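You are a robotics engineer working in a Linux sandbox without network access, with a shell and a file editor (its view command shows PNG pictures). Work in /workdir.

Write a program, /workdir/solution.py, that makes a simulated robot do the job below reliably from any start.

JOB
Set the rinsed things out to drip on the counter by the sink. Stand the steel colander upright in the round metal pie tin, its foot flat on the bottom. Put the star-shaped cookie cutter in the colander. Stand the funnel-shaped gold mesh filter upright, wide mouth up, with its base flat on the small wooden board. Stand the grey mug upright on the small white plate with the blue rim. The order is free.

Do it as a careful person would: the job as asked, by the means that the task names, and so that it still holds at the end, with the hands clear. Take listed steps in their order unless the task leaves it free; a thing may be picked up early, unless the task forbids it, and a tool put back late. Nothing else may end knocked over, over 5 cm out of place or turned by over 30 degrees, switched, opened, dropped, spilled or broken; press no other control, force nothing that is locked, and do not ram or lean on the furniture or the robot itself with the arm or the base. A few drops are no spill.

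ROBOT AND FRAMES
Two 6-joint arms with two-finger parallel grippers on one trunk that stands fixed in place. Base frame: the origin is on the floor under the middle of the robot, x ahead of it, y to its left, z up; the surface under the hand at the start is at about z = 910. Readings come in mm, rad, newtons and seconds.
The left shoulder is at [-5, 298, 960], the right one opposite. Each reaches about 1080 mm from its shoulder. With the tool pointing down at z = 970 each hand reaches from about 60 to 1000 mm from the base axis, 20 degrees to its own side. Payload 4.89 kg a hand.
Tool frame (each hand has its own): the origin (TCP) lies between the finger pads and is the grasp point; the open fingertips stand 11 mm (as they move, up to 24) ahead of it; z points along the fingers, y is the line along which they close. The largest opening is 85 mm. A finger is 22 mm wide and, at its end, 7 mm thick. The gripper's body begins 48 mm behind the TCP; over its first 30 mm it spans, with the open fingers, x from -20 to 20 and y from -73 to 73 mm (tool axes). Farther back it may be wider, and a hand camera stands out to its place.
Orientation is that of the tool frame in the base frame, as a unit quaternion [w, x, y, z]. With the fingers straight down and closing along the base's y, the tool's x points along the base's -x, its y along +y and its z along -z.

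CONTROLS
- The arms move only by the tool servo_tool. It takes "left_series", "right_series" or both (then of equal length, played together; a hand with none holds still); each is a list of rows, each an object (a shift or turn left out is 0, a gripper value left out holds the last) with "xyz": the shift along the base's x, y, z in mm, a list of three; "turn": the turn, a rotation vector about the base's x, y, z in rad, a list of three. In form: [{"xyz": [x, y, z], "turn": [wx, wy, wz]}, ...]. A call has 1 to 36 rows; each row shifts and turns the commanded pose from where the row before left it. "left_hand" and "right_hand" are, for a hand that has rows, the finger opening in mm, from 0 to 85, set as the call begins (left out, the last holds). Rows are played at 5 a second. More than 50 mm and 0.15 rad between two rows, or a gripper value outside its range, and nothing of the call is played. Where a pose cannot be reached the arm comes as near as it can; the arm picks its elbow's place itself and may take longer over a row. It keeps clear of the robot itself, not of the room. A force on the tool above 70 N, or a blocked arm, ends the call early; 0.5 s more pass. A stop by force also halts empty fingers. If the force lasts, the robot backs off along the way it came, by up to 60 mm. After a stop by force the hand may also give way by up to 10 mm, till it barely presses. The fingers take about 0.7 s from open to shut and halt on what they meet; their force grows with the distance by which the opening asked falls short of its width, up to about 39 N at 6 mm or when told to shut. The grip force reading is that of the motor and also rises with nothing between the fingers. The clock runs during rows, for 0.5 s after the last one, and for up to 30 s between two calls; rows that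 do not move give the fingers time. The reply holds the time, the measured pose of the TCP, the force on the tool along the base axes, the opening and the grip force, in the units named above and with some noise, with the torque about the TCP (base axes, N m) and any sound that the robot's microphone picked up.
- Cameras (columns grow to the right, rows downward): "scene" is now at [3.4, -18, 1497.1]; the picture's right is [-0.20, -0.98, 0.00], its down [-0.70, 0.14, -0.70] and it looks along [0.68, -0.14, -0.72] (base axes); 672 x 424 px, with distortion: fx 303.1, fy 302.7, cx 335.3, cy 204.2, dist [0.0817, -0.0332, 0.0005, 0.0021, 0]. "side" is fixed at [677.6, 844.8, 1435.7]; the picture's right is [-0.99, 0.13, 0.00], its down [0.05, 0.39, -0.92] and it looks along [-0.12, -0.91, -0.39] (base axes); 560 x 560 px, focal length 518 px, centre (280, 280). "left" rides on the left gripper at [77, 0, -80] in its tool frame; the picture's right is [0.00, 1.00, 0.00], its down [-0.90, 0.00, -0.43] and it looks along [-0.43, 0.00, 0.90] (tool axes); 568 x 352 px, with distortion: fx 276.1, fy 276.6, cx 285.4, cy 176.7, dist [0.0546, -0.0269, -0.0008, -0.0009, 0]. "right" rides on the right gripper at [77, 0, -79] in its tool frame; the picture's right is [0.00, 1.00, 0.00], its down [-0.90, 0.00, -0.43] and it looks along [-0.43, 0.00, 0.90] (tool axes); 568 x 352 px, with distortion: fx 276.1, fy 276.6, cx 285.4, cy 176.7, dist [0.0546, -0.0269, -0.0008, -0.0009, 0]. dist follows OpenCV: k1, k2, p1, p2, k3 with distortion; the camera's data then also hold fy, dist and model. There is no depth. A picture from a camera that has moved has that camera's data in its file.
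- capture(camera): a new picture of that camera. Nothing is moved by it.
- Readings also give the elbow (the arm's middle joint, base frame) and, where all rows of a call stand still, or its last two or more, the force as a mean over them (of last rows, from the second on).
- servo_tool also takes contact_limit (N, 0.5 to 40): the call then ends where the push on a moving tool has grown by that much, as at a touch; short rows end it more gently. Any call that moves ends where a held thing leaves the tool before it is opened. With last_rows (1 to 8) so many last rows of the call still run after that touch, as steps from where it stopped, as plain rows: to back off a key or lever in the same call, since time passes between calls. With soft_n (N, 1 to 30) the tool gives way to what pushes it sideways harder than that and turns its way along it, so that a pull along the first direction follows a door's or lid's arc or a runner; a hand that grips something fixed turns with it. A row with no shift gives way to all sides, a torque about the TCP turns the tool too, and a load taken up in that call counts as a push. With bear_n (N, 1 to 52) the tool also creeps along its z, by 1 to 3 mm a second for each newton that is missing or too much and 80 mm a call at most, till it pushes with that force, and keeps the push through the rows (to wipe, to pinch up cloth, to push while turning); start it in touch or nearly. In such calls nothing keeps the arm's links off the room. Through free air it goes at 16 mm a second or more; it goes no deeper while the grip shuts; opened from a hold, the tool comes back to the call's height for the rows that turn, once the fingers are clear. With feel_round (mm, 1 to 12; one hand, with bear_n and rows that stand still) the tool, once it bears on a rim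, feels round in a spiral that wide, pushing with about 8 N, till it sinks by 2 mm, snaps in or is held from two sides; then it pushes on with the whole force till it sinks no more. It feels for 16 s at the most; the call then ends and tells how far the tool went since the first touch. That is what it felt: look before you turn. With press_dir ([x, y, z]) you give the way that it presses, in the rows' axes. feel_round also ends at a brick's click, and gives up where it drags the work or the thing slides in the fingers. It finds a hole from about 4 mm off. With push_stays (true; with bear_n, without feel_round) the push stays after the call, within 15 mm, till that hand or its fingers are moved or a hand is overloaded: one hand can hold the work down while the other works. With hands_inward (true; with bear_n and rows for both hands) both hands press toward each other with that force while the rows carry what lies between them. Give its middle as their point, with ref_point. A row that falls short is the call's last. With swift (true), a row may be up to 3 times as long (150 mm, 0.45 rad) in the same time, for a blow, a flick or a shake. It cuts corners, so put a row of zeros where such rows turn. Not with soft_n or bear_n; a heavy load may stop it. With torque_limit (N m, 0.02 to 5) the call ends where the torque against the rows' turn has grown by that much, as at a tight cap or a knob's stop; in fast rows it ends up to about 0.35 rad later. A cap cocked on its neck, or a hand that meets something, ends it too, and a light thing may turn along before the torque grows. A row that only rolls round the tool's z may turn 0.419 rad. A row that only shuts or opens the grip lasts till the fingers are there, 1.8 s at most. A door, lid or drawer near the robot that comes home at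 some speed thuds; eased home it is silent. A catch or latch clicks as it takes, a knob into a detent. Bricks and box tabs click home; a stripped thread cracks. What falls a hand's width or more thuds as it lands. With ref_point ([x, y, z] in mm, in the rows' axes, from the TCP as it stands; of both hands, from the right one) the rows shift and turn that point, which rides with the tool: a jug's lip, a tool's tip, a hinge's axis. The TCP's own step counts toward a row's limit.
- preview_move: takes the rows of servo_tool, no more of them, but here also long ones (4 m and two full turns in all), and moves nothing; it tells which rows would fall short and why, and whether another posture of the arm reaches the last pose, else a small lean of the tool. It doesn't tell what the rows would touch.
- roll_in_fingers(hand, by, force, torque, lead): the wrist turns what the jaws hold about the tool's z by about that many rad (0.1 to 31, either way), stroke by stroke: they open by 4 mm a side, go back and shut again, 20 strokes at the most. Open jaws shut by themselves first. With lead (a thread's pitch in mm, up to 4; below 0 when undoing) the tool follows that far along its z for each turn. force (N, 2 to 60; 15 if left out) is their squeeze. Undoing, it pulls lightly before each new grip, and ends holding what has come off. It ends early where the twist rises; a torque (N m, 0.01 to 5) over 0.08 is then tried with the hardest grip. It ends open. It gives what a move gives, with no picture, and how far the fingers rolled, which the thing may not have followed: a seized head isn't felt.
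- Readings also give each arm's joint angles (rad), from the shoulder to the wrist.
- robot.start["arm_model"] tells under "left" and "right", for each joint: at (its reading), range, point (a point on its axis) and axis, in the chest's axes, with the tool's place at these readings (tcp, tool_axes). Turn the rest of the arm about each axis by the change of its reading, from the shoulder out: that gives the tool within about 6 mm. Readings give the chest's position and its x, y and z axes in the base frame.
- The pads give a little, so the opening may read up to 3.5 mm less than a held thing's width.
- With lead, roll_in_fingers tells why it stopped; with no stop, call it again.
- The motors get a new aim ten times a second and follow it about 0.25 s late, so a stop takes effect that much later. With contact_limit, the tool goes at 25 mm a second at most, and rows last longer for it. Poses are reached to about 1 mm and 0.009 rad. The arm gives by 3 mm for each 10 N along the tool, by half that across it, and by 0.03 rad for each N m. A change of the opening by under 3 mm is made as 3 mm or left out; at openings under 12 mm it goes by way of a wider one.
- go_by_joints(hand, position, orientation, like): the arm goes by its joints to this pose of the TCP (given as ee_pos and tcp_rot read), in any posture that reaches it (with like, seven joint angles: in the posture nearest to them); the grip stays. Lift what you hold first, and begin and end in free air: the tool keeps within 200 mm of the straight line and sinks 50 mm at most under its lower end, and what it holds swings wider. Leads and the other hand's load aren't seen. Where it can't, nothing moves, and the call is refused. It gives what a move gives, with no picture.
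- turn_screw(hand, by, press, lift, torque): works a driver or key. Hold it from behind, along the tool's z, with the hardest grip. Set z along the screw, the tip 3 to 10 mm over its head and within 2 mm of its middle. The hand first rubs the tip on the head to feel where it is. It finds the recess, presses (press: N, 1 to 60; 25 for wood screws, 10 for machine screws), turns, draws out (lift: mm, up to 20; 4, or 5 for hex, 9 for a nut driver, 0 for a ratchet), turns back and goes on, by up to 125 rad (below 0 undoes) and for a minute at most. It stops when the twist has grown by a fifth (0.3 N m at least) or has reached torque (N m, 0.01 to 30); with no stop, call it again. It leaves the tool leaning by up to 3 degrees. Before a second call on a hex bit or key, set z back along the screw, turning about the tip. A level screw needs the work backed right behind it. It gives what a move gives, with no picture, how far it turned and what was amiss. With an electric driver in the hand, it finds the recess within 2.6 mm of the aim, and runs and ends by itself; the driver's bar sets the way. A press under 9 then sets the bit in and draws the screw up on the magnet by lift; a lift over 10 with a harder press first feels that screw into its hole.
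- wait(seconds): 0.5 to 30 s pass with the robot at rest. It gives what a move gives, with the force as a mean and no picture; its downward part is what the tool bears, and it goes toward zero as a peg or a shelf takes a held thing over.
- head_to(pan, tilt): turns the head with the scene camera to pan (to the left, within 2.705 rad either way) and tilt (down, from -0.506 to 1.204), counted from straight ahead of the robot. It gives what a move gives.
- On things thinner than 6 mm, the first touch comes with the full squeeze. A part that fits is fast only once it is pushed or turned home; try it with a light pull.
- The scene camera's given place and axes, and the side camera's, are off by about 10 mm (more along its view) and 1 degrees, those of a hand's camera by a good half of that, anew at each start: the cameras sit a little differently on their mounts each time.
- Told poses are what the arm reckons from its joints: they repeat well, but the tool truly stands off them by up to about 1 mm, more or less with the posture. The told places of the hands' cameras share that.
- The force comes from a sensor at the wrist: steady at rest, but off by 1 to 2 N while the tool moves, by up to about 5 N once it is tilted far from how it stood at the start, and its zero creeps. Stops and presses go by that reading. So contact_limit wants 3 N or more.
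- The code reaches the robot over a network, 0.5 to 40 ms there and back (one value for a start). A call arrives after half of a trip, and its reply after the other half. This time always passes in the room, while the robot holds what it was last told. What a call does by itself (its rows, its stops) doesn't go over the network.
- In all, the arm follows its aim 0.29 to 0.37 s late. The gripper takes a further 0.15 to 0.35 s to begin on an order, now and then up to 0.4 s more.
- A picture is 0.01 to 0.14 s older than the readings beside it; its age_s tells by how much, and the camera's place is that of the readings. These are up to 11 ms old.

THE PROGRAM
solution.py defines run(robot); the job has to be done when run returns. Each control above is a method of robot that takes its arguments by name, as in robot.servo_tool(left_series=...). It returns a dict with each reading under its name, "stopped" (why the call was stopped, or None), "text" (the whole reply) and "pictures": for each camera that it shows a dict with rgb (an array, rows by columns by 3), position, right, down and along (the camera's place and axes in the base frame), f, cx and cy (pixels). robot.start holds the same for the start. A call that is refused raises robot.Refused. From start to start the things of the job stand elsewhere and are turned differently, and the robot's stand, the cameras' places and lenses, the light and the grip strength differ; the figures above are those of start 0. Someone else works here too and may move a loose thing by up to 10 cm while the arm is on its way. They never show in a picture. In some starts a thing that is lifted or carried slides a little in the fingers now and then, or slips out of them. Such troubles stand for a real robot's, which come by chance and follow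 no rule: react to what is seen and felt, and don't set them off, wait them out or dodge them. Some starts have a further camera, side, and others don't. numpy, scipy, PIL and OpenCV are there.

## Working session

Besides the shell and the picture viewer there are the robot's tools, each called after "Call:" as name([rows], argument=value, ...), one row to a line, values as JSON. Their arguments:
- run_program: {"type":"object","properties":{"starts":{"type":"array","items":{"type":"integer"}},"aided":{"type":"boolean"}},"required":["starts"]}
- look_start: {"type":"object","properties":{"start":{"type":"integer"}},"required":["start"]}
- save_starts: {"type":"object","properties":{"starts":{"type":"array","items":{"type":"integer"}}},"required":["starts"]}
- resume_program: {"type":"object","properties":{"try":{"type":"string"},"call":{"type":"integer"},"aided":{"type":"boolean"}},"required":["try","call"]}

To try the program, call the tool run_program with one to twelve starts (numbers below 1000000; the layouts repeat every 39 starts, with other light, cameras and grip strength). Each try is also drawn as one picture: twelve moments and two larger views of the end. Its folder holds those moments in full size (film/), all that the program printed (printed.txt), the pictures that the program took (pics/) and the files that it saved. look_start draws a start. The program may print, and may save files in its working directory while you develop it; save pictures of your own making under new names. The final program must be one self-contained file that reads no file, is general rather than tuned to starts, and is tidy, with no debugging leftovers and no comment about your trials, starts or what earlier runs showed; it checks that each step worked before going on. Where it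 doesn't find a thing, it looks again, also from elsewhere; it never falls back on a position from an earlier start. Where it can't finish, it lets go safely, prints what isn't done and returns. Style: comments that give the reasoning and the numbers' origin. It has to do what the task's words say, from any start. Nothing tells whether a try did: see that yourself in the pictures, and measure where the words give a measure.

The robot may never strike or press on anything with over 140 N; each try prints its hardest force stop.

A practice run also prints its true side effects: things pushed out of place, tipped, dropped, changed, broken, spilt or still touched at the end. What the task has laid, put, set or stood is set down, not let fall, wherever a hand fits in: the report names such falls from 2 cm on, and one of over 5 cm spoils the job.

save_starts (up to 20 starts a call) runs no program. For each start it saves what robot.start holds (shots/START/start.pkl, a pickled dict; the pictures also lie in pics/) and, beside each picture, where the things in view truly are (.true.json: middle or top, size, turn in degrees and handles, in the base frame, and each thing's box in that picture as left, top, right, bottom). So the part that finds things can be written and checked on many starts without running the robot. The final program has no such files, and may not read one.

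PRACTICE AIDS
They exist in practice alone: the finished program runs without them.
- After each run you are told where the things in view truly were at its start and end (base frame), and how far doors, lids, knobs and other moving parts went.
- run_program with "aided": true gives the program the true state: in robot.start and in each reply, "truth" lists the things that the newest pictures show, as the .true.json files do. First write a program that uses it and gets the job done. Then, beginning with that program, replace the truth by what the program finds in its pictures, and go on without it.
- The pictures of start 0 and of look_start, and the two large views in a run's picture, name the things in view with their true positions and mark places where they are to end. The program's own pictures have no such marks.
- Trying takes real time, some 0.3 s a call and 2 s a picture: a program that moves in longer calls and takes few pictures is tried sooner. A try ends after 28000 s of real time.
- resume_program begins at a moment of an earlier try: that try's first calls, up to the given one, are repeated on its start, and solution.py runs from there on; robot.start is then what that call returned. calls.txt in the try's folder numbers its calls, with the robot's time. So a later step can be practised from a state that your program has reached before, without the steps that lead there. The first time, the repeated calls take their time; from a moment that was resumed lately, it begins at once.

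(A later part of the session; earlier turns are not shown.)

```bash
cd /workdir && cat dev/parts/p5_plan* dev/parts/p6_rig*
```

```text
# ---------------------------------------------------------------- planning

SAFE_GAP = 10.0              # on top of the ample balls; the kitchen is placed to about 3 mm
TIGHT_GAP = 4.0              # the least that is accepted where a thing is taken or set down
JOINT_MM = np.array([750, 750, 480, 300, 260, 110.0])   # how far the hand moves for a rad
STANCE_MM = np.array([1, 1, 1, 300.0])                  # the same for x, y, z and yaw of a load
NUDGE = 100.0                # how far someone else may move a thing
dice = np.random.default_rng(0)


class Route:
    """Finds a cheap chain of straight legs with room along it, from a start to a goal."""

    def __init__(self, start, goal, room_of, toll_of, scale):
        self.ends, self.room_of, self.toll_of, self.scale = np.array([start, goal]), room_of, toll_of, scale
        self.end_gaps = np.nan_to_num(room_of(self.ends), neginf=SAFE_GAP)

    def far(self, a, b):
        return np.linalg.norm((a - b) * self.scale, axis=-1)

    def tight(self, states):
        """Where room is short.  The ends may be tight; the gap asked for grows away from them."""
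        asked = self.end_gaps - 1.5 + 0.1 * self.far(states[:, None], self.ends)
        return self.room_of(states) < np.minimum(asked.min(1), SAFE_GAP)

    def reach(self, a, b):
        """How far one gets from a toward b, in steps of 12 mm."""
        states = np.linspace(a, b, int(self.far(a, b) / 12) + 2)
        for first in range(1, len(states), 16):
            tight = self.tight(states[first:first + 16])
            if tight.any():
                return states[max(first + tight.argmax() - 2, 0)]
        return b

    def cheapest(self, nodes, clear, tries):
        """The route from the first node to the last, or None; clear names legs known to be so.

        A leg costs its length times the mean toll on it, and 120 mm for the halt.  It is
        only checked once it lies on the cheapest route.
        """
        toll = self.toll_of(np.linspace(nodes[:, None], nodes, 7)).mean(0)
        cost = self.far(nodes[:, None], nodes) * toll + 120
        for _ in range(tries):
            length, before = dijkstra(cost, indices=0, return_predecessors=True)
            if np.isinf(length[-1]):
                break
            route = [len(nodes) - 1]
            while route[0]:
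                route.insert(0, before[route[0]])
            for i, j in zip(route, route[1:]):
                if (i, j) not in clear and self.far(self.reach(nodes[i], nodes[j]), nodes[j]) > 0:
                    cost[i, j] = cost[j, i] = np.inf
                    break
                clear.add((i, j))
            else:
                return nodes[route]
        return None

    def explore(self, hints, stray):
        """Grow clear legs from both ends, toward hints and at random, till the two trees meet."""
        trees = [[[end]] for end in self.ends]       # a branch is the list of states from its root
        for count in range(400):
            first, second = trees[count % 2], trees[1 - count % 2]
            aim = dice.choice(hints if count % 3 == 0 else [branch[-1] for branch in first])
            aim = aim + dice.choice([0.2, 0.5, 1]) * stray * dice.normal(size=len(aim))
            for tree in (first, second):
                branch = min(tree, key=lambda branch: self.far(branch[-1], aim))
                aim = self.reach(branch[-1], aim)
                tree.append(branch + [aim])
            if self.far(first[-1][-1], second[-1][-1]) == 0:
                return np.array(trees[0][-1] + trees[1][-1][-2::-1])
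        raise NoRoom("there is no clear way")

    def by(self, hints, stray):
        """A route by some of these waypoints if they do, else one from a random search."""
        free = hints[~self.tight(hints)]
        route = self.cheapest(np.vstack([self.ends[0], free, self.ends[1]]), set(), 150)
        if route is None:
            nodes = self.explore(hints, stray)
            route = self.cheapest(nodes, {(i, i + 1) for i in range(len(nodes))}, len(nodes)**2)
        return route


def plan_swing(world, hand, goal, width):
    """Joint angles that take an empty hand to the goal, while it opens or shuts to this width.

    It keeps high where it can, since a thing may have been moved since it was seen.
    """
    start, opening = world.arms[hand]

    def room_of(joints):
        return np.min([world.room(hand, joints, each) for each in {round(opening), round(width)}], 0)

    def toll_of(joints):
        return 1 + np.maximum(COUNTER + 170 - arm_at(hand, joints)[0][..., 2, 3], 0) / 30

    ends = arm_at(hand, np.array([start, goal]))[0]
    hints = [shifted(backed(ends, back), [-near, 0, up]) for back, near, up in
             ((70, 0, 0), (140, 0, 0), (0, 0, 70), (0, 0, 140), (40, 120, 40), (60, 240, 60))]
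    return Route(start, goal, room_of, toll_of, JOINT_MM).by(
        joints_for(hand, np.concatenate(hints)), np.array([0.15, 0.25, 0.3, 0.4, 0.3, 0.6]))


def plan_carry(world, load, start, goal, target):
    """Stances that take a load to the goal: upright, and never over a basin or the floor.

    It stays low, so that it lands on its foot if it slips out, but it rises over the
    target's rim before it gets to where the target may have been moved.
    """
    low = COUNTER + lift_for(load.thing)

    def room_of(stances):
        room = world.room(load.hand, joints_for(load.hand, load.tool_at(stances)), load.grip.closed,
                          load, alone=True)
        places = stances[:, :3]
        safe = world.over((0, WALL, -640, SINK[3]), places) & ~world.over(BASINS, places, 10)
        return np.where(safe, room, -np.inf)

    def toll_of(stances):
        near = (np.linalg.norm(stances[..., :2] - goal[:2], axis=-1)
                < target.radius + load.thing.foot + NUDGE)
        return (1 + np.maximum(stances[..., 2] - low, 0) / 40
                + near * np.maximum(goal[2] - stances[..., 2], 0) / 8)

    aside = np.r_[np.cross(UP, unit((goal - start)[:3])), 0]
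    hints = [np.r_[between[:2], height, between[3]] + offset * aside
             for between in np.linspace(start, goal, 6)
             for height in {max(start[2], low), goal[2], low + 34, low + 70, low + 126}
             for offset in ((0, -90, 90, -180, 180) if height < low + 40 else (0,))]
    return Route(start, goal, room_of, toll_of, STANCE_MM).by(np.array(hints), np.array([90, 90, 25, 0.5]))


def lift_for(thing):
    """How far a thing is raised: so that it is still clear of the counter when it has sunk."""
    return SAG[thing.name] + SAFE_GAP + 3


def way_up(thing):
    """The poses of a thing as it is raised off what it may lean on and then righted; its last stance."""
    footing = thing.footing
    rise = lift_for(thing) + thing.foot * np.sin(min(lean(footing), rad(20)))
    stance = thing.stance + [0, 0, rise, 0]
    shares = np.linspace(1, 0, int((lean(footing) + rad(17)) / rad(20)) + 1)
    tilts = turn(np.outer(shares, turn_between(yawed(stance[3]), footing[:3, :3])))
    return pose(stance[:3], tilts @ yawed(stance[3])) @ thing.rest, stance


def rim_grips(thing, radius, wall_lean, depth, thickness, opening, slants):
    """Pinches of the wall at the rim, one finger inside.

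    The fingers lie along the wall, which leans out by wall_lean, and may slant within
    its plane: that is how the wrist gets low enough for the wall cabinet.
    """
    grips = []
    for angle, slant, flip in itertools.product(rad(np.arange(0, 360, 12)), rad(slants), (1, -1)):
        out, round_ = level(angle), level(angle + np.pi / 2)
        down = -np.sin(wall_lean) * out - np.cos(wall_lean) * UP
        y = flip * (np.cos(wall_lean) * out - np.sin(wall_lean) * UP)
        z = np.cos(slant) * down + np.sin(slant) * round_
        # The links 39.5 mm behind the tips are 39 mm wide.  Only the colander's wall is flat
        # enough to pass between them; other rims must stay 4 mm clear.
        sunk = depth if depth > 39.5 else min(depth, 39.5 - (4 + 19.5 * abs(np.sin(slant))) / np.cos(slant))
        # Flat pads bridge the curved wall over this chord; its middle goes on the angle.
        first, last = -11 / np.cos(slant), sunk * abs(np.sin(slant)) + 11 * np.cos(slant)
        bow = (last - first)**2 / (8 * radius)
        crossing = ((radius - bow / 2) * out + thing.height * UP
                    - np.sign(slant) * (first + last) / 2 * round_)
        if len(thing.handles) and cdist([crossing], thing.handles).min() < 36:
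            continue
        tool = pose(crossing + (sunk - fingertip(thickness)) * z, np.c_[np.cross(y, z), y, z])
        way_in = sunk + 11 * abs(np.tan(slant)) + 20
        grips.append(Grip(tool, opening, thickness + bow, way_in, 10 * slant**2))
    return grips


def star_grips():
    """One pad on a point of the star and one in the notch opposite, 3 or 8 mm over its foot."""
    grips = []
    for point, slant, high, flip in itertools.product(
            range(5), rad([0, 15, -15, 30, -30, 40, -40]), (3, 8), (1, -1)):
        out = level(point * 2 * np.pi / 5)
        y, z = flip * out, np.sin(slant) * np.cross(UP, out) - np.cos(slant) * UP
        tip = 4 * out + (high + 11 * abs(np.sin(slant))) * UP + 5 * z * [1, 1, 0]
        grips.append(Grip(pose(tip - fingertip(52) * z, np.c_[np.cross(y, z), y, z]),
                          76.0, 52.0, 50.0, 10 * slant**2 + 2 * (high - 3)))
    return grips


def edge_grips():
    """For the cutter on its edge: a pad on each face, from a point to just past the middle."""
    grips = []
    for point, slant, flip in itertools.product(range(5), rad([0, 14, -14, 28, -28]), (1, -1)):
        y, z = flip * UP, -level(point * 2 * np.pi / 5 + slant)
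        grips.append(Grip(pose(10 * UP + (4 - fingertip(20)) * z, np.c_[np.cross(y, z), y, z]),
                          44.0, 20.0, 55.0, 20 * slant**2))
    return grips


def grips_for(thing):
    if thing.name == "cutter":
        return star_grips() if lean(thing.pose) < rad(60) else edge_grips()
    if thing.name == "colander":
        return rim_grips(thing, 116.0, rad(17), 46.0, 5.0, 44.0, [0, 15, -15])
    if thing.name == "filter":
        return rim_grips(thing, 54.8, rad(25.7), 27.0, 2.0, 30.0, [0, 20, -20, 32, -32, 42, -42])
    return rim_grips(thing, 37.6, 0.0, 27.0, 4.0, 34.0, [0, 25, -25, 35, -35, 41, -41, 47, -47, 52, -52])


def backed(tool, by):
    return tool @ pose(-np.multiply.outer(by, UP))


def seat(target):
    """Where the foot of a thing goes on a target."""
    return target.place + target.floor * UP


def least_room(world, hand, tools, width, **how):
    """The room at tool poses of any batch shape; those out of reach are not worked out."""
    joints = joints_for(hand, tools)
    room, within = np.full(joints.shape[:-1], -np.inf), spare(joints) > 0
    if within.any():
        room[within] = np.concatenate([world.room(hand, part, width, alone=True, **how) for part in
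                                       np.array_split(joints[within], within.sum() // 300 + 1)])
    return room


def room_to_take(world, hand, thing, grips):
    """For each grip the room on the way in and on the way up."""
    tools, opening = np.array([grip.tool for grip in grips]), grips[0].opening
    lengths = np.array([grip.way_in for grip in grips])
    way = [backed(thing.pose @ tools, share * lengths) for share in (0, 0.4, 1)]
    room = least_room(world, hand, np.array(way), opening, at=[thing.name]).min(0)
    way = way_up(thing)[0][:, None] @ tools
    room = np.minimum(room, least_room(world, hand, way, opening, at=[thing.name], but=[thing]).min(0))
    pads = apply(thing.pose @ tools, hand_balls(opening)[:PADS, :3])
    grounded = (pads[..., 2] - world.ground(pads)).min(-1) < 3.5     # the middles of 4.5 mm balls
    return np.where(grounded | rolls_over(joints_for(hand, way)), -np.inf, room)


def rolls_over(way):
    """Whether the wrist would have to pass the end of its roll along a way of joint angles."""
    return (np.abs(np.diff(way[..., 5], axis=0)) > 2).any(0)


def ways_to_set(world, load, target):
    """Stances just over the target from which a load can be set down, and what each is worth."""
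    hand, grip, start = load.hand, load.grip, load.thing.stance
    clearance = target.height - target.floor + lift_for(load.thing)
    yaws = start[3] + rad(np.arange(-180, 181, 15))
    stances = np.c_[np.tile(seat(target), (len(yaws), 1)), yaws]
    tools = load.tool_at(stances)
    at = [target.name, load.thing.name]
    room = least_room(world, hand, np.array([shifted(tools, share * clearance * UP)
                                             for share in (0, 0.5, 1)]),
                      grip.closed, load=load, at=at).min(0)
    if room.max() > 0:
        room = np.minimum(room, least_room(world, hand, np.array([tools, backed(tools, grip.way_in)]),
                                           grip.opening, at=at, but=[load.thing]).min(0))
    way = joints_for(hand, load.tool_at(np.linspace(start, stances, 12)))
    room[rolls_over(way)] = -np.inf
    value = worth(room, way[-1]) - 3 * np.abs(yaws - start[3])
    return stances + [0, 0, clearance, 0], np.where(room < TIGHT_GAP, -np.inf, value)


def worth(room, joints):
    """Room counts up to 25 mm; joints are better kept 0.3 rad inside their range."""
    return np.minimum(room, 25) - 20 * np.maximum(0.3 - spare(joints), 0)


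def plan_delivery(world, load, target, start):
    """A way for a load from this stance to just over the target."""
    stances, value = ways_to_set(world, load, target)
    for i in np.argsort(-value)[:min(2, np.isfinite(value).sum())]:
        with contextlib.suppress(NoRoom):
            return plan_carry(world, load, start, stances[i], target)
    raise NoRoom(f"there is no room to take the {load.thing.name} to the {target.name}")


def plan_loads(world, thing, target):
    """Yields hands and grips that can take a thing and set it on the target, the best first."""
    grips, plans = grips_for(thing), []
    for hand in INWARD:
        room = room_to_take(world, hand, thing, grips)
        joints = joints_for(hand, thing.pose @ np.array([grip.tool for grip in grips]))
        taking = worth(room, joints) - [grip.awkward for grip in grips]
        for i in np.argsort(-taking)[:90]:
            if room[i] < TIGHT_GAP or (len(plans) > 8 and taking[i] + 25 < max(p[0] for p in plans)):
                continue
            load = Load(thing, hand, grips[i])
            setting = ways_to_set(world, load, target)[1].max()
            if np.isfinite(setting):
                plans.append((taking[i] + setting, load))
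    for _, load in sorted(plans, key=lambda plan: -plan[0])[:6]:
        with contextlib.suppress(NoRoom):
            plan_delivery(world, load, target, way_up(thing)[1])
            yield load


def plan_look(world, hand, point, distance, slant, not_from):
    """(worth, tool pose) of the best look at a point from this far, about this far off plumb."""
    axes = np.array([yawed(way) @ turn([0, -tilt, 0]) @ np.diag([-1.0, 1, -1]) @ yawed(roll)
                     for tilt in rad([0, 15, 30, 45, 60])
                     for way in (rad(np.arange(0, 360, 20)) if tilt else [0.0])
                     for roll in rad(np.arange(0, 360, 20))])
    # The point goes 7 degrees above the picture's middle, away from the fingers.
    sight = axes @ CAMERA_AXES @ unit(np.array([0, -0.12, 1]))
    axes, sight = axes[sight[:, 2] < -0.6], sight[sight[:, 2] < -0.6]
    eyes = point - distance * sight
    tools = pose(eyes - axes @ CAMERA_PLACE, axes)
    room, joints = least_room(world, hand, tools, FULL_OPEN), joints_for(hand, tools)
    travel = np.linalg.norm((joints - world.arms[hand][0]) * JOINT_MM, axis=-1)
    score = worth(room, joints) - 25 * np.abs(np.arccos(-sight[:, 2]) - slant) - travel / 120
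    for eye in not_from:
        score -= 30 * np.exp(-np.linalg.norm(eyes - eye, axis=-1) / 70)
    score[room < SAFE_GAP] = -np.inf
    return score.max(), tools[score.argmax()]


# ---------------------------------------------------------------- moving

# Paces in mm and rad a row, of which there are five a second (the limit is 50 and 0.15).
BRISK, STEADY, SLOW, CREEP = (42.0, 0.13), (20.0, 0.08), (8.0, 0.04), (1.5, 0.02)
TOUCH = 4.0                  # N; the reading of a moving tool is off by up to 2


class Rig:
    """The robot, driven by the poses of its tools.  One arm is out at a time."""

    def __init__(self, robot, world):
        self.robot, self.world = robot, world
        self.note(robot.start)

    def note(self, reply):
        self.reply = reply
        self.world.arms = {hand: (joints_for(hand, self.tool(hand)), self.width(hand))
                           for hand in INWARD}

    def tool(self, hand):
        axes = Rotation.from_quat(np.roll(self.reply[hand + "_tcp_rot"], -1)).as_matrix()
        return pose(self.reply[hand + "_ee_pos"], axes)

    def width(self, hand):
        return float(np.clip(self.reply[hand + "_width"], 0, FULL_OPEN))

    def picture(self, camera):
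        return self.robot.capture(camera=camera)["pictures"][camera]

    def play(self, hand, tools, **options):
        """One row for each tool pose; returns why the call stopped early, or None."""
        rows = [{"xyz": (b[:3, 3] - a[:3, 3]).tolist(),
                 "turn": turn_between(a[:3, :3], b[:3, :3]).tolist()}
                for a, b in zip([self.tool(hand), *tools], tools)]
        self.note(self.robot.servo_tool(**{hand + "_series": rows}, **options))
        if "left the tool" in (self.reply["stopped"] or ""):
            raise Slipped(f"what the {hand} hand held has slipped out")
        return self.reply["stopped"]

    def open_to(self, hand, width):
        self.play(hand, [self.tool(hand)], **{hand + "_hand": float(width)})

    def follow(self, hand, tool_at, pace, **options):
        """Go along tool_at(0 to 1), easing in and out; returns why it stopped early, or None."""
        probe = tool_at(np.linspace(0, 1, 13))
        # Also small corrections, which are not planned, must keep off the furniture.
        room = self.world.room(hand, joints_for(hand, probe), self.width(hand),
                               at=["worktop"], but=self.world.known())
        if room.min() < min(room[0], 2) - 2:
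            raise NoRoom(f"the {hand} arm would come too near the furniture")
        need = max((np.array(apart(a, b)) / pace).max() for a, b in zip(probe, probe[1:]))
        count = int(np.ceil(12 * need)) + 2
        steps = np.minimum(np.minimum(np.arange(count) + 1, count - np.arange(count)), 3)
        tools = tool_at(np.cumsum(steps) / steps.sum())
        for part in np.array_split(tools, (count + 35) // 36):
            if self.play(hand, part, **options):
                return self.reply["stopped"]
            # A row out of reach is not reported as a stop.
            shift, twist = apart(self.tool(hand), part[-1])
            if shift > 6 or twist > 0.05:
                raise Trouble(f"the {hand} hand fell {shift:.0f} mm and {twist:.2f} rad short")
        return None

    def glide(self, hand, goal, pace=SLOW, **options):
        """Go straight to a tool pose; returns why it stopped early, or None."""
        start = self.tool(hand)
        shift, twist = goal[:3, 3] - start[:3, 3], turn_between(start[:3, :3], goal[:3, :3])
        return self.follow(hand, lambda share: pose(start[:3, 3] + np.outer(share, shift),
                                                    turn(np.outer(share, twist)) @ start[:3, :3]),
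                           pace, **options)

    def travel(self, hand, path, tool_of, pace, **options):
        """Go along the legs of a planned path."""
        for a, b in zip(path, path[1:]):
            stopped = self.follow(hand, lambda share: tool_of(a + np.outer(share, b - a)),
                                  pace, **options)
            if stopped:
                raise Trouble(f"the {hand} arm was stopped on its way: {stopped}")

    def swing(self, hand, goal, width=FULL_OPEN):
        """Take an empty hand to these joint angles by a clear way."""
        start = self.world.arms[hand][0]
        if np.abs((goal - start) * JOINT_MM).max() < 8 and abs(self.width(hand) - width) < 3:
            return
        path = plan_swing(self.world, hand, goal, width)
        self.travel(hand, path, lambda joints: arm_at(hand, joints)[0], BRISK,
                    **{hand + "_hand": float(width)})

    def go(self, hand, tool, width=FULL_OPEN):
        """Take an empty hand to a tool pose, once the other one is out of the way."""
        for other in INWARD.keys() - {hand}:
            self.swing(other, PARKED)
        self.swing(hand, joints_for(hand, tool), width)
```

```bash
cd /workdir && cat dev/parts/p7_eyes*
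```

```text
# ---------------------------------------------------------------- looking

# Spots (kitchen frame) whose pictures, from 300 mm, cover the counter and the sink's ledge.
SURVEY = [(520, 860), (470, 540), (170, 600), (170, 200), (440, 170)]
SECOND_SURVEY = [(310, 330), (310, 30), (310, 700), (500, 340), (90, 400), (520, 760)]
WORK_AREA = (10, 600, -120, 1000)
NEARBY = 150.0               # a thing that was moved or has fallen is first sought this far round
# How far a fitted pose may stray (x, y, z, turns): a camera on its mount, as the task tells
# it, and a load about the middle of the pads' hold.
ON_MOUNT, IN_PINCH = (3, 3, 7, .011, .011, .011), (2, 1, 3, .1, .1, .02)
ASKEW = rad(2.5)             # leans are seen to 1 degree


def unsure(thing, where, turning=(), loose=False):
    """The unknown pose of a thing.  Upright it keeps its level; a round outline tells no yaw."""
    yaw = 0.15 * (thing.name in (*YAWS, *turning))
    if loose or lean(where) > ASKEW:
        return Unknown(where, (6, 6, 6, .12, .12, yaw))
    return Unknown(where, (6, 6, 0.5, 0, 0, yaw))


class Eyes:
    """Keeps the world's poses up to date from the hand cameras."""

    def __init__(self, rig, world):
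        self.rig, self.world = rig, world
        self.mounts = {hand: Unknown(np.eye(4), ON_MOUNT) for hand in INWARD}
        self.pads = []       # sightings of the pads, which tie each camera to its fingers
        self.vouched = set()  # things that were missed in a close look, yet had not moved

    def snap(self, hand):
        """A new picture, with the robot's own parts masked out."""
        view = View(self.rig.picture(hand), self.mounts[hand],
                    self.rig.tool(hand), self.rig.width(hand))
        self.mask_robot(view, hand)
        return view

    def mask_robot(self, view, hand):
        fingers, mask = hand_balls(view.width), 0 * view.blocked
        fingers = fingers[fingers[:, 0] < 40]
        view.paint_balls(mask, apply(view.tool, fingers[:, :3]), fingers[:, 3])
        for other in INWARD.keys() - {hand}:
            view.paint_balls(mask, *arm_balls(other, *self.world.arms[other])[1:])
        view.blocked = cv2.dilate(mask, np.ones((5, 5)))

    def mask(self, view, height, but=()):
        """What hides a level in a view: the robot, and the things that stand higher."""
        mask = view.blocked.copy()
        for thing in self.world.known():
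            points = apply(thing.pose, thing.hull * [1.06, 1.06, 1.02])
            if thing not in but and points[:, 2].max() > height + 2:
                points[:, 2] = np.maximum(points[:, 2], height)
                view.paint_hull(mask, apply(inv(view.pose), points))
                view.paint_balls(mask, apply(thing.pose, thing.handles), [8.0] * len(thing.handles))
        return mask

    def find_kitchen(self):
        """Place the kitchen before any arm moves, since the wall cabinet hangs at hand height."""
        views = [self.snap(hand) for hand in INWARD]
        for view, hand in zip(views, INWARD):
            fit_mount(view)
            self.pads.append(Sighting(view, Unknown(view.tool), pad_outline(view.width),
                                      0 * view.blocked))
            self.mask_robot(view, hand)
        yaws, total = rad(np.arange(-10, 11, 2)), 0
        for view in views + [View(self.rig.picture("scene"), Unknown(np.eye(4)))]:
            chart = Chart([view], self.mask, np.eye(4), (0, 1200, -1500, 1200), 5.0)
            # The cameras disagree by up to 15 mm.
            total = total + ndimage.maximum_filter(chart.search(KITCHEN_OUTLINE, 0, yaws), (1, 7, 7))
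        score, self.world.kitchen = chart.peaks(ndimage.gaussian_filter(total, (0.7, 1.5, 1.5)), 0, yaws)[0]
        self.adjust(views, (16, 12, 10, 8, 6, 5, 4))
        return views

    def adjust(self, views, reaches):
        """Fit the kitchen, the things found so far and the cameras' mounts to all pictures."""
        kitchen = Unknown(self.world.kitchen, (15, 15, 0, 0, 0, .03))
        things = {thing: unsure(thing, thing.pose) for thing in self.world.known()}
        sightings = [Sighting(view, kitchen, KITCHEN_OUTLINE, self.mask(view, COUNTER))
                     for view in views]
        for thing, unknown in things.items():
            sightings += self.sightings(thing, unknown, views)
        fit(sightings + self.pads, [kitchen, *things.values(), *self.mounts.values()], reaches)
        self.world.kitchen = kitchen.pose
        for thing, unknown in things.items():
            thing.pose = unknown.pose

    def sightings(self, thing, unknown, views, outline=None):
        outline = outline or OUTLINES[thing.name]
        top = apply(unknown.pose, outline.points)[:, 2].mean()
        but = [thing, self.world.holder(thing, unknown.pose[:3, 3])]
        return [Sighting(view, unknown, outline, self.mask(view, top, but)) for view in views]

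    def search(self, thing, views, area):
        """The likeliest upright poses of a thing in an area of the kitchen: one for each level."""
        world, outline, poses = self.world, OUTLINES[thing.name], []
        yaws = YAWS.get(thing.name, [0.0])
        for holder, ground, within in world.levels(thing):
            limits = np.c_[area, within]
            limits = np.r_[limits[0].max(), limits[1].min(), limits[2].max(), limits[3].min()]
            if (limits[::2] >= limits[1::2]).any():
                continue
            chart = Chart(views, lambda view, height: self.mask(view, height, [thing, holder]),
                          world.kitchen, limits + (thing.radius + 8) * np.array([-1, 1, -1, 1]))
            allowed = world.over(limits, chart.places) & world.free_for(thing, chart.places, holder)
            poses += chart.peaks(allowed * chart.search(outline, ground, yaws), ground, yaws, 5)
        return sorted(poses, key=lambda peak: -peak[0])[:6]

    def believe(self, thing, sightings):
        """How far over its threshold (1) the credit for a thing is."""
        score = credit(sightings) / CREDIBLE[thing.name]
        holder = self.world.holder(thing, sightings[0].what.pose[:3, 3])
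        if thing.name == "cutter" and holder is not self.world.things["colander"]:
            return min(score, darkness(sightings) / 0.3)
        return score

    def find(self, thing, views, area=WORK_AREA):
        """Search an area for a thing; where it is found, it gets that pose."""
        found = []
        for _, guess in self.search(thing, views, area):
            unknown = unsure(thing, guess)
            sightings = self.sightings(thing, unknown, views)
            fit(sightings, [unknown])
            found.append((self.believe(thing, sightings), unknown.pose))
        score, where = max(found, key=lambda one: one[0], default=(0, None))
        self.note("find", thing, score, where)
        if score >= 1:
            self.adopt(thing, where, views)
        return score >= 1

    def find_askew(self, thing, views, place):
        """Search round a place for a thing in any attitude; this takes pictures from three sides."""
        but, found = [thing, *self.world.holders(thing)], []

        def refine(guess):
            unknown = unsure(thing, guess, loose=True)
            for reaches in (np.array([1.6, 1.3, 1]) * (2 + thing.radius / 25), (3, 2.5, 2, 2)):
                sightings = [Sighting(view, unknown, close_outline(thing, unknown.pose, view, False),
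                                      self.mask(view, guess[2, 3] + thing.height / 2, but))
                             for view in views]
                fit(sightings, [unknown], reaches)
            found.append((credit(sightings) / CREDIBLE_ASKEW[thing.name], unknown.pose))
            return max(found, key=lambda one: one[0])

        guesses = askew_guesses(thing, views, lambda view, height: self.mask(view, height, but),
                                place, NEARBY)
        for guess in guesses[:20]:
            score, where = refine(guess)
        rim = pose(thing.height * UP)
        for _ in range(20):              # a fit may have caught the wrong edge of the rim
            shake = pose(3 * dice.normal(size=3), turn(4 / thing.radius * dice.normal(size=3)))
            score, where = refine(where @ rim @ shake @ inv(rim))
        self.note("askew", thing, score, where)
        if score < 1 or lean(where) < ASKEW:
            if self.find(thing, views, self.around(*((place, NEARBY) if score < 1 else (where[:3, 3], 10)))):
                return True
        if score >= 1:
            self.adopt(thing, where, views)
        return score >= 1

    def adopt(self, thing, where, views):
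        """Give a thing the pose at which it was found."""
        self.vouched.discard(thing)
        if thing.pose is None:
            thing.pose = where
        elif thing in self.world.doubted and apart(thing.pose, where)[0] < 8:
            self.vouched.add(thing)
        if thing.name not in YAWS:
            where = where @ pose(axes=yawed(heading(thing.pose) - heading(where)))
        if thing.name == "cutter":
            thing.rest = thing.resting(yawed(-heading(where)) @ where[:3, :3])
        self.world.move(thing, where)
        self.world.doubted.discard(thing)
        self.turn_to_handle(thing, views)

    def turn_to_handle(self, thing, views):
        """Turn a round thing to where its handles are seen; tells whether that is plain."""
        if thing.name not in HANDLES:
            return True
        sightings = self.sightings(thing, Unknown(thing.pose), views, HANDLES[thing.name])
        for sighting in sightings:
            sighting.view.paint_hull(sighting.mask, apply(
                inv(sighting.view.pose) @ thing.pose, ring(thing.radius + 1, thing.height)))
        yaws = rad(np.arange(0, 360 if thing.name == "mug" else 180, 2))
        turns = pose(axes=yawed(yaws))
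        scores = sum(trust(s) * s.view.match(s.outline, thing.pose @ turns, s.mask)[0]
                     for s in sightings) / len(HANDLES[thing.name].points)
        thing.pose = thing.pose @ turns[scores.argmax()]
        self.note("handle", thing, scores.max() - np.roll(scores, -scores.argmax())[12:-12].max(), thing.pose)
        return scores.max() > np.roll(scores, -scores.argmax())[12:-12].max() + 0.12

    def confirm(self, thing, view):
        """Whether a thing stands within 6 mm of where it is thought to; corrects its pose."""
        unknown = unsure(thing, thing.pose, turning=["mug"])
        sightings = self.sightings(thing, unknown, [view], close_outline(thing, thing.pose, view))
        if thing.name == "cutter":       # its points are too close together for a plain fit
            near = np.arange(-5, 5.1, 1)
            settle(sightings, changes(near, near, [0], [0], [0], rad(np.arange(-32, 33, 8))))
        else:
            fit(sightings, [unknown], (6, 5, 4, 3, 2.5, 2, 2))
        self.note("confirm", thing, self.believe(thing, sightings), unknown.pose)
        if self.believe(thing, sightings) < 0.7:
            return thing in self.vouched
        thing.pose = unknown.pose
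        return True

    def follow_load(self, load, view):
        """Find how the load has sagged, slid or swung in the fingers; tells whether it is seen."""
        thing, pinch = load.thing, view.tool @ pose(14 * UP)
        held, down = inv(pinch) @ view.tool @ load.in_hand, -pinch[2, :3]
        # It slides in the plane of the pads, and its weight turns it about the pinch.
        slides, sags = unit(down * [1, 0, 1]), unit(np.cross(held[:3, 3], down))
        slips = [pinch @ pose(slide * slides, turn(rad(sag) * sags)) for slide in (0, 7, 14, 21)
                 for sag in range(0, 20 if thing.name == "colander" else 10, 5)]
        score, where = 1.0, pinch @ held         # the pads hide the cutter
        if thing.name == "colander":
            share, where = track_holes(thing, *load.sight, view, slips @ held)
            score = share / 0.22                 # chance makes up to 0.18 of the holes agree
        elif thing.name != "cutter":
            outline, score = close_outline(thing, where, view).moved(held), 0.0
            for slip in slips:
                unknown = Unknown(slip, IN_PINCH)
                sightings = [Sighting(view, unknown, outline, view.blocked)]
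                fit(sightings, [unknown], (8, 6, 5, 4, 3, 2, 2))
                # A slide has to be borne out better than no change.
                borne = credit(sightings) / (0.6 * CREDIBLE[thing.name]) - apart(slip, pinch)[0] / 50
                if borne > score:
                    score, where = borne, unknown.pose @ held
        self.note("load", thing, score, where)
        if score >= 1:
            load.in_hand, load.sight = inv(view.tool) @ where, (view, where)
        self.world.move(thing, view.tool @ load.in_hand)
        return score >= 1

    def around(self, place, reach):
        x, y, _ = self.world.in_kitchen(place)
        return x - reach, x + reach, y - reach, y + reach

    def look_at(self, point, distance=300, slant=0.0, not_from=()):
        """A picture of a point, by the hand that gets the best view that is not a known one."""
        eyes = [view.pose[:3, 3] for view in not_from]
        options = {hand: plan_look(self.world, hand, point, distance, slant, eyes) for hand in INWARD}
        hand = max(options, key=lambda hand: options[hand][0])
        if not np.isfinite(options[hand][0]):
            raise Trouble("no hand can get a view")
        self.rig.go(hand, options[hand][1])
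        return self.snap(hand)

    def look_closely(self, thing, not_from=()):
        """A near picture of a thing.  It takes a slant to see the cutter's wall, or the tin under the colander."""
        return self.look_at(thing.place + thing.height / 2 * UP, 185 + 0.7 * thing.radius,
                            rad(42 if thing.name == "colander" else 22), not_from)

    def spots(self, places):
        return apply(self.world.kitchen, np.array([(x, y, COUNTER + 30) for x, y in places]))

    def survey(self):
        views = self.find_kitchen()
        for spot in self.spots(SURVEY):
            with contextlib.suppress(Trouble):
                views.append(self.look_at(spot))
        self.adjust(views, (8, 6, 5, 4, 3))
        things = [self.world.things[name] for name in OUTLINES]
        for spot in [*self.spots(SECOND_SURVEY), None]:
            if all([thing.pose is not None or self.find(thing, views) for thing in things]):
                break
            if spot is not None:
                with contextlib.suppress(Trouble):
                    views.append(self.look_at(spot, not_from=views))
        self.adjust(views, (4, 3, 2.5, 2, 2))
        self.world.surveyed = True
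        self.world.doubted = {thing for thing in things if thing.pose is None}
        for thing in self.world.known():
            self.make_sure_of_handle(thing, views)

    def make_sure_of_handle(self, thing, views):
        for _ in range(2):
            if self.turn_to_handle(thing, views):
                return
            views = views + [self.look_at(thing.place + thing.height * UP, 220, not_from=views)]
        self.turn_to_handle(thing, views)

    def seek(self, thing, place):
        """Look round a place for a thing, from up to three sides; tells whether it is found."""
        views, world = [], self.world
        for distance in (300, 230, 300):
            with contextlib.suppress(Trouble):
                views.append(self.look_at(place, distance, rad(22), views))
                if thing not in world.astray and self.find(thing, views, self.around(place, NEARBY)):
                    break
        else:
            if not (views and thing.name in GOALS and self.find_askew(thing, views, place)):
                return False
        self.make_sure_of_handle(thing, views)
        for holder in world.holders(thing):      # its fall may have pushed what it hit
            if thing in world.astray and holder.covers(thing.place, holder.radius + thing.radius):
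                self.find(holder, views, self.around(holder.place, 40))
        return True

    def hunt(self, thing):
        """Look for a thing where it was last seen, then everywhere."""
        last = [] if thing.pose is None else [thing.place + thing.height / 2 * UP]
        if not any(self.seek(thing, place) for place in [*last, *self.spots(SURVEY + SECOND_SURVEY)]):
            raise Stuck(f"the {thing.name} is nowhere to be seen")

    def note(self, *what):
        pass
```

```bash
cd /workdir && cat dev/parts/p8_job*; cat dev/rec.py dev/x4.py dev/x5.py
```

```text
# ---------------------------------------------------------------- the job

# How far the middle of a thing may be from that of its holder: the flat bottom's radius less
# the foot's.  The cutter only has to be inside the bowl.
LEEWAY = {"colander": 9.0, "mug": 13.0, "filter": 38.0, "cutter": 60.0}
STRETCH = 140.0              # a load is looked at after so many mm
ROUNDS, TRIES = 4, 3


def in_place(thing, target):
    """Whether a thing stands flat on the bottom of its holder."""
    if thing.pose is None or target.pose is None:
        return False
    offset = thing.place - seat(target)
    # Heights are seen to 3 mm; a held cutter may hang lower than is known.
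    above = 5 + SAG["cutter"] * (thing.name == "cutter")
    return (np.linalg.norm(offset[:2]) < LEEWAY[thing.name] and -5 < offset[2] < above
            and lean(thing.footing) < 2 * ASKEW)


def stretches(path):
    """The stances after the first along a path, with more put in where its legs are long."""
    return [stance for a, b in zip(path, path[1:]) for stance in
            np.linspace(a, b, int(np.linalg.norm((b - a) * STANCE_MM) / STRETCH) + 2)[1:]]


def hangs_at(thing, stance):
    return lean(thing.footing) < rad(3) and np.linalg.norm(thing.place - stance[:3]) < 5


class Errand:
    """One try at taking a thing to its holder."""

    def __init__(self, eyes, thing, target):
        self.eyes, self.rig, self.world = eyes, eyes.rig, eyes.world
        self.thing, self.target = thing, target
        self.load = self.view = None
        self.returning = False

    def do(self):
        thing, world = self.thing, self.world
        self.approach()
        world.doubted.add(thing)
        self.expect_thing()
        try:
            self.take()
            self.lift()
            self.set_on_target()
        except Trouble as trouble:
            if self.load.trail:
                world.astray.add(thing)
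                if not isinstance(trouble, Slipped):
                    self.put_back()
                self.reckon_at(world.ground(thing.place))
            raise
        finally:
            self.let_go()
        world.astray.discard(thing)
        self.reckon_at(seat(self.target)[2])
        self.expect_thing()
        if not in_place(thing, self.target):
            raise Trouble(f"the {thing.name} shifted when it was let go")
        world.doubted.discard(thing)

    def reckon_at(self, height):
        """Take it that the thing has come to stand at this height."""
        x, y, _, yaw = self.thing.stance
        self.world.move(self.thing, self.thing.pose_at(np.array([x, y, height, yaw])))

    def approach(self):
        """Choose a hand and a grip, and bring the open fingers before the thing."""
        for self.load in plan_loads(self.world, self.thing, self.target):
            grip = self.load.grip
            with contextlib.suppress(NoRoom):
                return self.rig.go(self.load.hand, backed(self.thing.pose @ grip.tool, grip.way_in),
                                   grip.opening)
        raise Stuck(f"no hand has room to take the {self.thing.name} to the {self.target.name}")

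    def expect_thing(self):
        self.view = self.eyes.snap(self.load.hand)
        if not self.eyes.confirm(self.thing, self.view):
            raise Trouble(f"the {self.thing.name} is not seen where it should be")

    def reach_in(self, *short):
        """Bring the open fingers to the grip, by way of stops that are so far short of it."""
        rig, hand = self.rig, self.load.hand
        for goal in backed(self.thing.pose @ self.load.grip.tool, np.array([*short, 0.0])):
            if apart(rig.tool(hand), goal)[0] > 3 and rig.glide(hand, goal, contact_limit=TOUCH):
                raise Trouble(f"the fingers met something on their way to the {self.thing.name}")

    def take(self):
        """Go round the wall with open fingers, look again, and shut them."""
        rig, thing, hand, grip = self.rig, self.thing, self.load.hand, self.load.grip
        self.reach_in(grip.way_in)
        self.expect_thing()
        self.reach_in()
        self.load.in_hand, self.load.sight = inv(rig.tool(hand)) @ thing.pose, (self.view, thing.pose)
        self.eyes.vouched.discard(thing)
        rig.open_to(hand, 0)
        if abs(rig.width(hand) - grip.closed) > 9:
            raise Trouble(f"the fingers shut to {rig.width(hand):.0f} mm on the {thing.name}")
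        self.look()

    def lift(self):
        """Raise the load, and right it if it leant or lay."""
        poses, stance = way_up(self.thing)
        self.load.trail.append(stance)
        for where in poses[:-1]:
            self.rig.glide(self.load.hand, where @ inv(self.load.in_hand))
            self.look()
        self.hold_at(stance)

    def look(self):
        """Take a picture, and bring the pose of the load in the fingers up to date."""
        # Shut fingers read under 1 mm when empty, and 4 on the thinnest wall.
        if self.rig.width(self.load.hand) < max(2, self.load.grip.closed - 12):
            raise Slipped(f"the {self.thing.name} is not in the fingers")
        self.view = self.eyes.snap(self.load.hand)
        if not self.eyes.follow_load(self.load, self.view) and not self.returning:
            raise Trouble(f"the {self.thing.name} has shifted in the fingers, and it is not plain how")

    def shift(self, stance, pace, **options):
        """Move the load straight to a stance, and look."""
        load, start = self.load, self.thing.stance
        start[3] += 2 * np.pi * round((stance[3] - start[3]) / (2 * np.pi))     # the short way round
        try:
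            self.rig.travel(load.hand, [start, stance], load.tool_at, pace, **options)
        finally:
            self.world.move(self.thing, self.rig.tool(load.hand) @ load.in_hand)
        self.look()

    def hold_at(self, stance):
        """Bring the load upright to a stance close by; it may sag in the pinch meanwhile."""
        for _ in range(4):
            self.rig.glide(self.load.hand, self.load.tool_at(stance))
            self.look()
            if hangs_at(self.thing, stance):
                return
        raise Trouble(f"the {self.thing.name} does not stay level")

    def carry(self):
        """Bring the load over the target in stretches; where it has slid, level it and plan anew."""
        for _ in range(5):
            for stance in stretches(plan_delivery(self.world, self.load, self.target, self.thing.stance)):
                self.shift(stance, STEADY)
                self.load.trail.append(stance)
                if not hangs_at(self.thing, stance):
                    self.hold_at(stance)
                    break
            else:
                return
        raise Trouble(f"the {self.thing.name} keeps sliding in the fingers")

    def lower(self, foot):
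        """Bring the load upright over this place and down till it touches, the last of it creeping."""
        load, now = self.load, self.thing.stance
        for height, pace in ((now[2], SLOW), (foot[2] + load.sag, SLOW), (foot[2] - 12, CREEP)):
            goal = load.tool_at(np.r_[foot[:2], min(height, now[2]), now[3]])
            if self.rig.glide(load.hand, goal, pace, contact_limit=TOUCH):
                break
        self.world.move(self.thing, self.rig.tool(load.hand) @ load.in_hand)
        self.look()
        self.eyes.note("touch", self.thing, self.thing.place[2] - foot[2], self.thing.pose)

    def set_on_target(self):
        """Carry the load over the target and lower it till it stands there, still held."""
        thing, target = self.thing, self.target
        for _ in range(4):
            self.carry()
            if self.eyes.confirm(target, self.view):
                hover = thing.stance
                self.lower(seat(target))
                # From inside the colander its rim is out of sight, but it cannot have left then.
                seen = target.name == "colander" or self.eyes.confirm(target, self.view)
                if seen and in_place(thing, target):
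                    return
                self.hold_at(np.r_[thing.place[:2], hover[2:]])
            self.regain_target()
        raise Trouble(f"the {thing.name} does not come to stand on the {target.name}")

    def regain_target(self):
        """Find a target that may have been moved; the load backs away if it blocks the view."""
        trail, area = self.load.trail, self.eyes.around(self.target.place, NUDGE + 30)
        self.world.doubted.add(self.target)
        while not self.eyes.find(self.target, [self.view], area):
            if len(trail) < 2:
                raise Trouble(f"the {self.target.name} is not seen where it should be")
            trail.pop()
            self.shift(trail[-1], SLOW, contact_limit=TOUCH)

    def put_back(self):
        """Feel back along the way that the load came, and set it down where it stood."""
        self.returning = True
        with contextlib.suppress(Trouble):
            self.look()
            for stance in self.load.trail[::-1]:
                self.shift(stance, SLOW, contact_limit=TOUCH)
        with contextlib.suppress(Trouble):
            self.look()
            self.lower(np.r_[self.thing.place[:2], self.world.ground(self.thing.place)])

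    def let_go(self):
        """Open, and draw the fingers out the way they came, as far as there is room."""
        rig, hand, grip = self.rig, self.load.hand, self.load.grip
        with contextlib.suppress(Slipped):
            rig.open_to(hand, grip.opening)
        for share in (1, 0.7, 0.4):
            with contextlib.suppress(NoRoom):
                return rig.glide(hand, backed(rig.tool(hand), share * grip.way_in), contact_limit=2 * TOUCH)


class Job:
    def __init__(self, robot):
        self.world = World()
        self.rig = Rig(robot, self.world)
        self.eyes = Eyes(self.rig, self.world)
        self.pairs = [(self.world.things[name], self.world.things[goal]) for name, goal in GOALS.items()]

    def left_to_do(self):
        return [(thing, target) for thing, target in self.pairs
                if self.world.doubted & {thing, target} or not in_place(thing, target)]

    def attend_to(self, thing, target):
        """Get a thing onto its holder; after any trouble, look anew and try again."""
        for _ in range(TRIES):
            try:
                for each in (thing, target):
                    if each in self.world.doubted:
                        self.eyes.hunt(each)
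                # What fell into its place is taken up once more and set down.
                if thing in self.world.astray or not in_place(thing, target):
                    Errand(self.eyes, thing, target).do()
                return
            except Stuck as trouble:
                return print(f"{trouble}; it has to wait")
            except Trouble as trouble:
                print(f"{trouble}; looking again")

    def inspect(self):
        """A fresh look at all that is thought to be done: it may have been moved since."""
        self.eyes.vouched.clear()
        for thing, target in self.pairs:
            if (thing, target) not in self.left_to_do():
                view = self.eyes.look_closely(thing)
                # The colander is looked at in its own turn.
                for each in (thing,) if target.name in GOALS else (target, thing):
                    if not self.eyes.confirm(each, view):
                        self.world.doubted.add(each)

    def work(self):
        self.eyes.survey()
        for _ in range(ROUNDS):
            for thing, target in self.left_to_do():
                self.attend_to(thing, target)
            self.inspect()
            if not self.left_to_do():
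                return


def run(robot):
    job = Job(robot)
    try:
        job.work()
    except (Trouble, robot.Refused) as trouble:
        print("stopped:", trouble)
    for hand in INWARD:
        with contextlib.suppress(Trouble, robot.Refused):
            job.rig.swing(hand, PARKED)
    for thing, target in job.left_to_do():
        print(f"not done: the {thing.name} is not known to be on the {target.name}")


# ======== development only
import pickle, time
class Rec:
    def __init__(s,r): s.r=r; s.start=r.start; s.Refused=r.Refused; s.shots=[]; s.log=[]; s.truth={}; s.see(r.start)
    def see(s,o):
        for t in (o.get('truth') or []): s.truth[t['name']]=t
    def __getattr__(s,n):
        f=getattr(s.r,n)
        def g(**k):
            o=f(**k); s.last=o; s.see(o)
            s.log.append((n,{a:b for a,b in k.items()},{a:b for a,b in o.items() if a not in('pictures',)}))
            if n=='capture':
                p=dict(o['pictures'][k['camera']]); p['cam']=k['camera']; p['reply']={a:b for a,b in o.items() if a!='pictures'}; p['call']=len(s.log); s.shots.append(p)
            return o
        return g
    def save(s): pickle.dump((s.shots,s.log),open('rec.pkl','wb'))
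ROUNDS=2
NAME={'colander':'colander','pie tin':'pie tin','star cookie cutter':'cutter','mesh filter cone':'filter','small board':'board','grey mug':'mug','side plate':'plate'}
_run=run
def run(robot):
    r=Rec(robot); notes=[]; lines=[]
    def note(self,kind,thing,score,T):
        t={NAME.get(n):v for n,v in r.truth.items()}.get(thing.name); s=f'#{len(r.log)} p{len(r.shots)-1} {kind} {thing.name} {score:.2f}'
        if T is not None:
            s+=f' at {np.round(T[:3,3],1).tolist()} yaw {np.degrees(heading(T)):.0f} lean {np.degrees(lean(T)):.1f}'
            if t:
                c=apply(T,np.array([[{'mug':18.7,'cutter':0}.get(thing.name,0),0,t['size'][2]/2]]))[0]
                s+=f" err {np.round(c-t['centre'],1).tolist()} true yaw {t['yaw']:.0f} tilt {t['tilt']}"
        lines.append(s); notes.append((kind,thing.name,score,T,len(r.shots)-1,len(r.log),{n:x.pose for n,x in self.world.things.items()},{h:m.pose for h,m in self.mounts.items()},self.world.kitchen))
    Eyes.note=note
    play=Rig.play
    def play2(self,hand,tools,**o):
        try: return play(self,hand,tools,**o)
        finally:
            R=self.reply; st=R['stopped']
            lines.append(f"#{len(r.log)} t{R['t']} {hand[0]} n{len(tools)} {o if o else ''} -> {R[hand+'_ee_pos']} F{R[hand+'_contact_force']} w{R[hand+'_width']} {st or ''} {R.get('sound') or ''}")
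    Rig.play=play2
    try: _run(r)
    finally:
        r.save(); pickle.dump(notes,open('notes.pkl','wb')); open('trace.txt','w').write('\n'.join(lines)+'\n')

# ======== practice harness: leave things askew
import hashlib
def spoil(self,rng,mode=None):
    th,tg,ld,rig=self.thing,self.target,self.load,self.rig
    path=plan_delivery(self.world,ld,tg,th.stance)
    legs=[np.linspace(a,b,int(np.linalg.norm((b-a)[:3])/3)+2) for a,b in zip(path,path[1:])]
    tumble=rng.random()<{'cutter':.35,'colander':.1,'filter':.45,'mug':.35}[th.name]
    if mode: tumble=mode=='tumble'
    ref=tg
    if th.name=='cutter' and rng.random()<.6:
        o=min((self.world.things[n] for n in('pie tin','board')),key=lambda o:o.gap(np.vstack(legs)[:,:3]*[1,1,0]+[0,0,920]).min())
        if o.gap(np.vstack(legs)[:,:3]*[1,1,0]+[0,0,920]).min()<5: ref=o
    d={'cutter':rng.uniform(40,125),'colander':rng.uniform(25,150),'mug':rng.uniform(22,105),'filter':0}[th.name]
    e=rng.uniform(-10,12)
    if ref.name=='pie tin' and th.name=='cutter': d=rng.uniform(60,120)
    if tumble: ref=tg; d={'cutter':330,'colander':250,'mug':150,'filter':170}[th.name]
    def there(s):
        if ref.name=='board' and not tumble: return (np.abs((s[:3]-ref.place)@ref.pose[:3,:2])-Board.HALF[:2]).max()<e
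        return np.linalg.norm((s[:3]-ref.place)[:2])<d
    cutp=[path[0]]
    for leg in legs:
        hit=[s for s in leg if there(s)]
        cutp.append(hit[0] if hit else leg[-1])
        if hit: break
    for s in stretches(cutp): self.shift(s,STEADY)
    tilt=0
    if tumble:
        best=None
        for tl in ({'cutter':[rng.uniform(60,95),55],'colander':[40,30],'mug':[62,50],'filter':[48,38]}[th.name]):
          for way in rng.permutation(np.arange(0,360,30)):
            T=[pose(th.place+np.array([0,0,th.foot*np.sin(rad(tl))*k*0.6]),turn(rad(tl)*k*level(rad(way)))@th.pose[:3,:3])@inv(ld.in_hand) for k in np.linspace(0,1,7)]
            r=least_room(self.world,ld.hand,np.array(T+[backed(T[-1],ld.grip.way_in)]),ld.grip.opening,load=ld,at=['x']).min()
            top=th.place+120*turn(rad(tl)*level(rad(way)))@UP*[1,1,0]
            ok=self.world.over((60,WALL-20,0,700),top) and min(o.gap((top*[1,1,0]+[0,0,925])[None])[0] for o in self.world.known() if o is not th)>35
            if r>6 and ok and best is None: best=T; tilt=tl
        if best:
            for T in best[1:]: rig.glide(ld.hand,T,STEADY)
    print(f'harness: {th.name} ref {ref.name} d {d:.0f} e {e:.0f} tilt {tilt:.0f} z {th.place[2]:.0f}')
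    rig.open_to(ld.hand,ld.grip.opening); rig.robot.wait(seconds=1.5)
    raise Slipped('dropped')
def work(self):
    rng=np.random.default_rng(int(abs(np.sum(self.rig.reply['left_ee_pos']))*10))
    self.eyes.survey(); r=self.rig.robot
    Errand.set_on_target=lambda e: spoil(e,rng)
    for name in ('cutter','colander','filter','mug'):
        th,tg=self.world.things[name],self.world.things[GOALS[name]]
        for _ in range(2):
          try: Errand(self.eyes,th,tg).do()
          except Slipped: 
            views=[]
            for view,area in self.eyes.looks_for(th,views):
                views.append(view); self.eyes.note('askew',th,len(views),th.pose)
                if len(views)==3: break
            t={NAME.get(n):v for n,v in r.truth.items()}[name]; print('  ->',t['centre'],t['tilt'],t['foot_top_z'],'pic',len(r.shots)-1)
            th.pose=pose(np.r_[t['centre'][:2],t['foot_top_z'][0]],th.pose[:3,:3]); break
          except Trouble as x: print(x); self.eyes.hunt(th); self.eyes.hunt(tg)
Job.work=work
```

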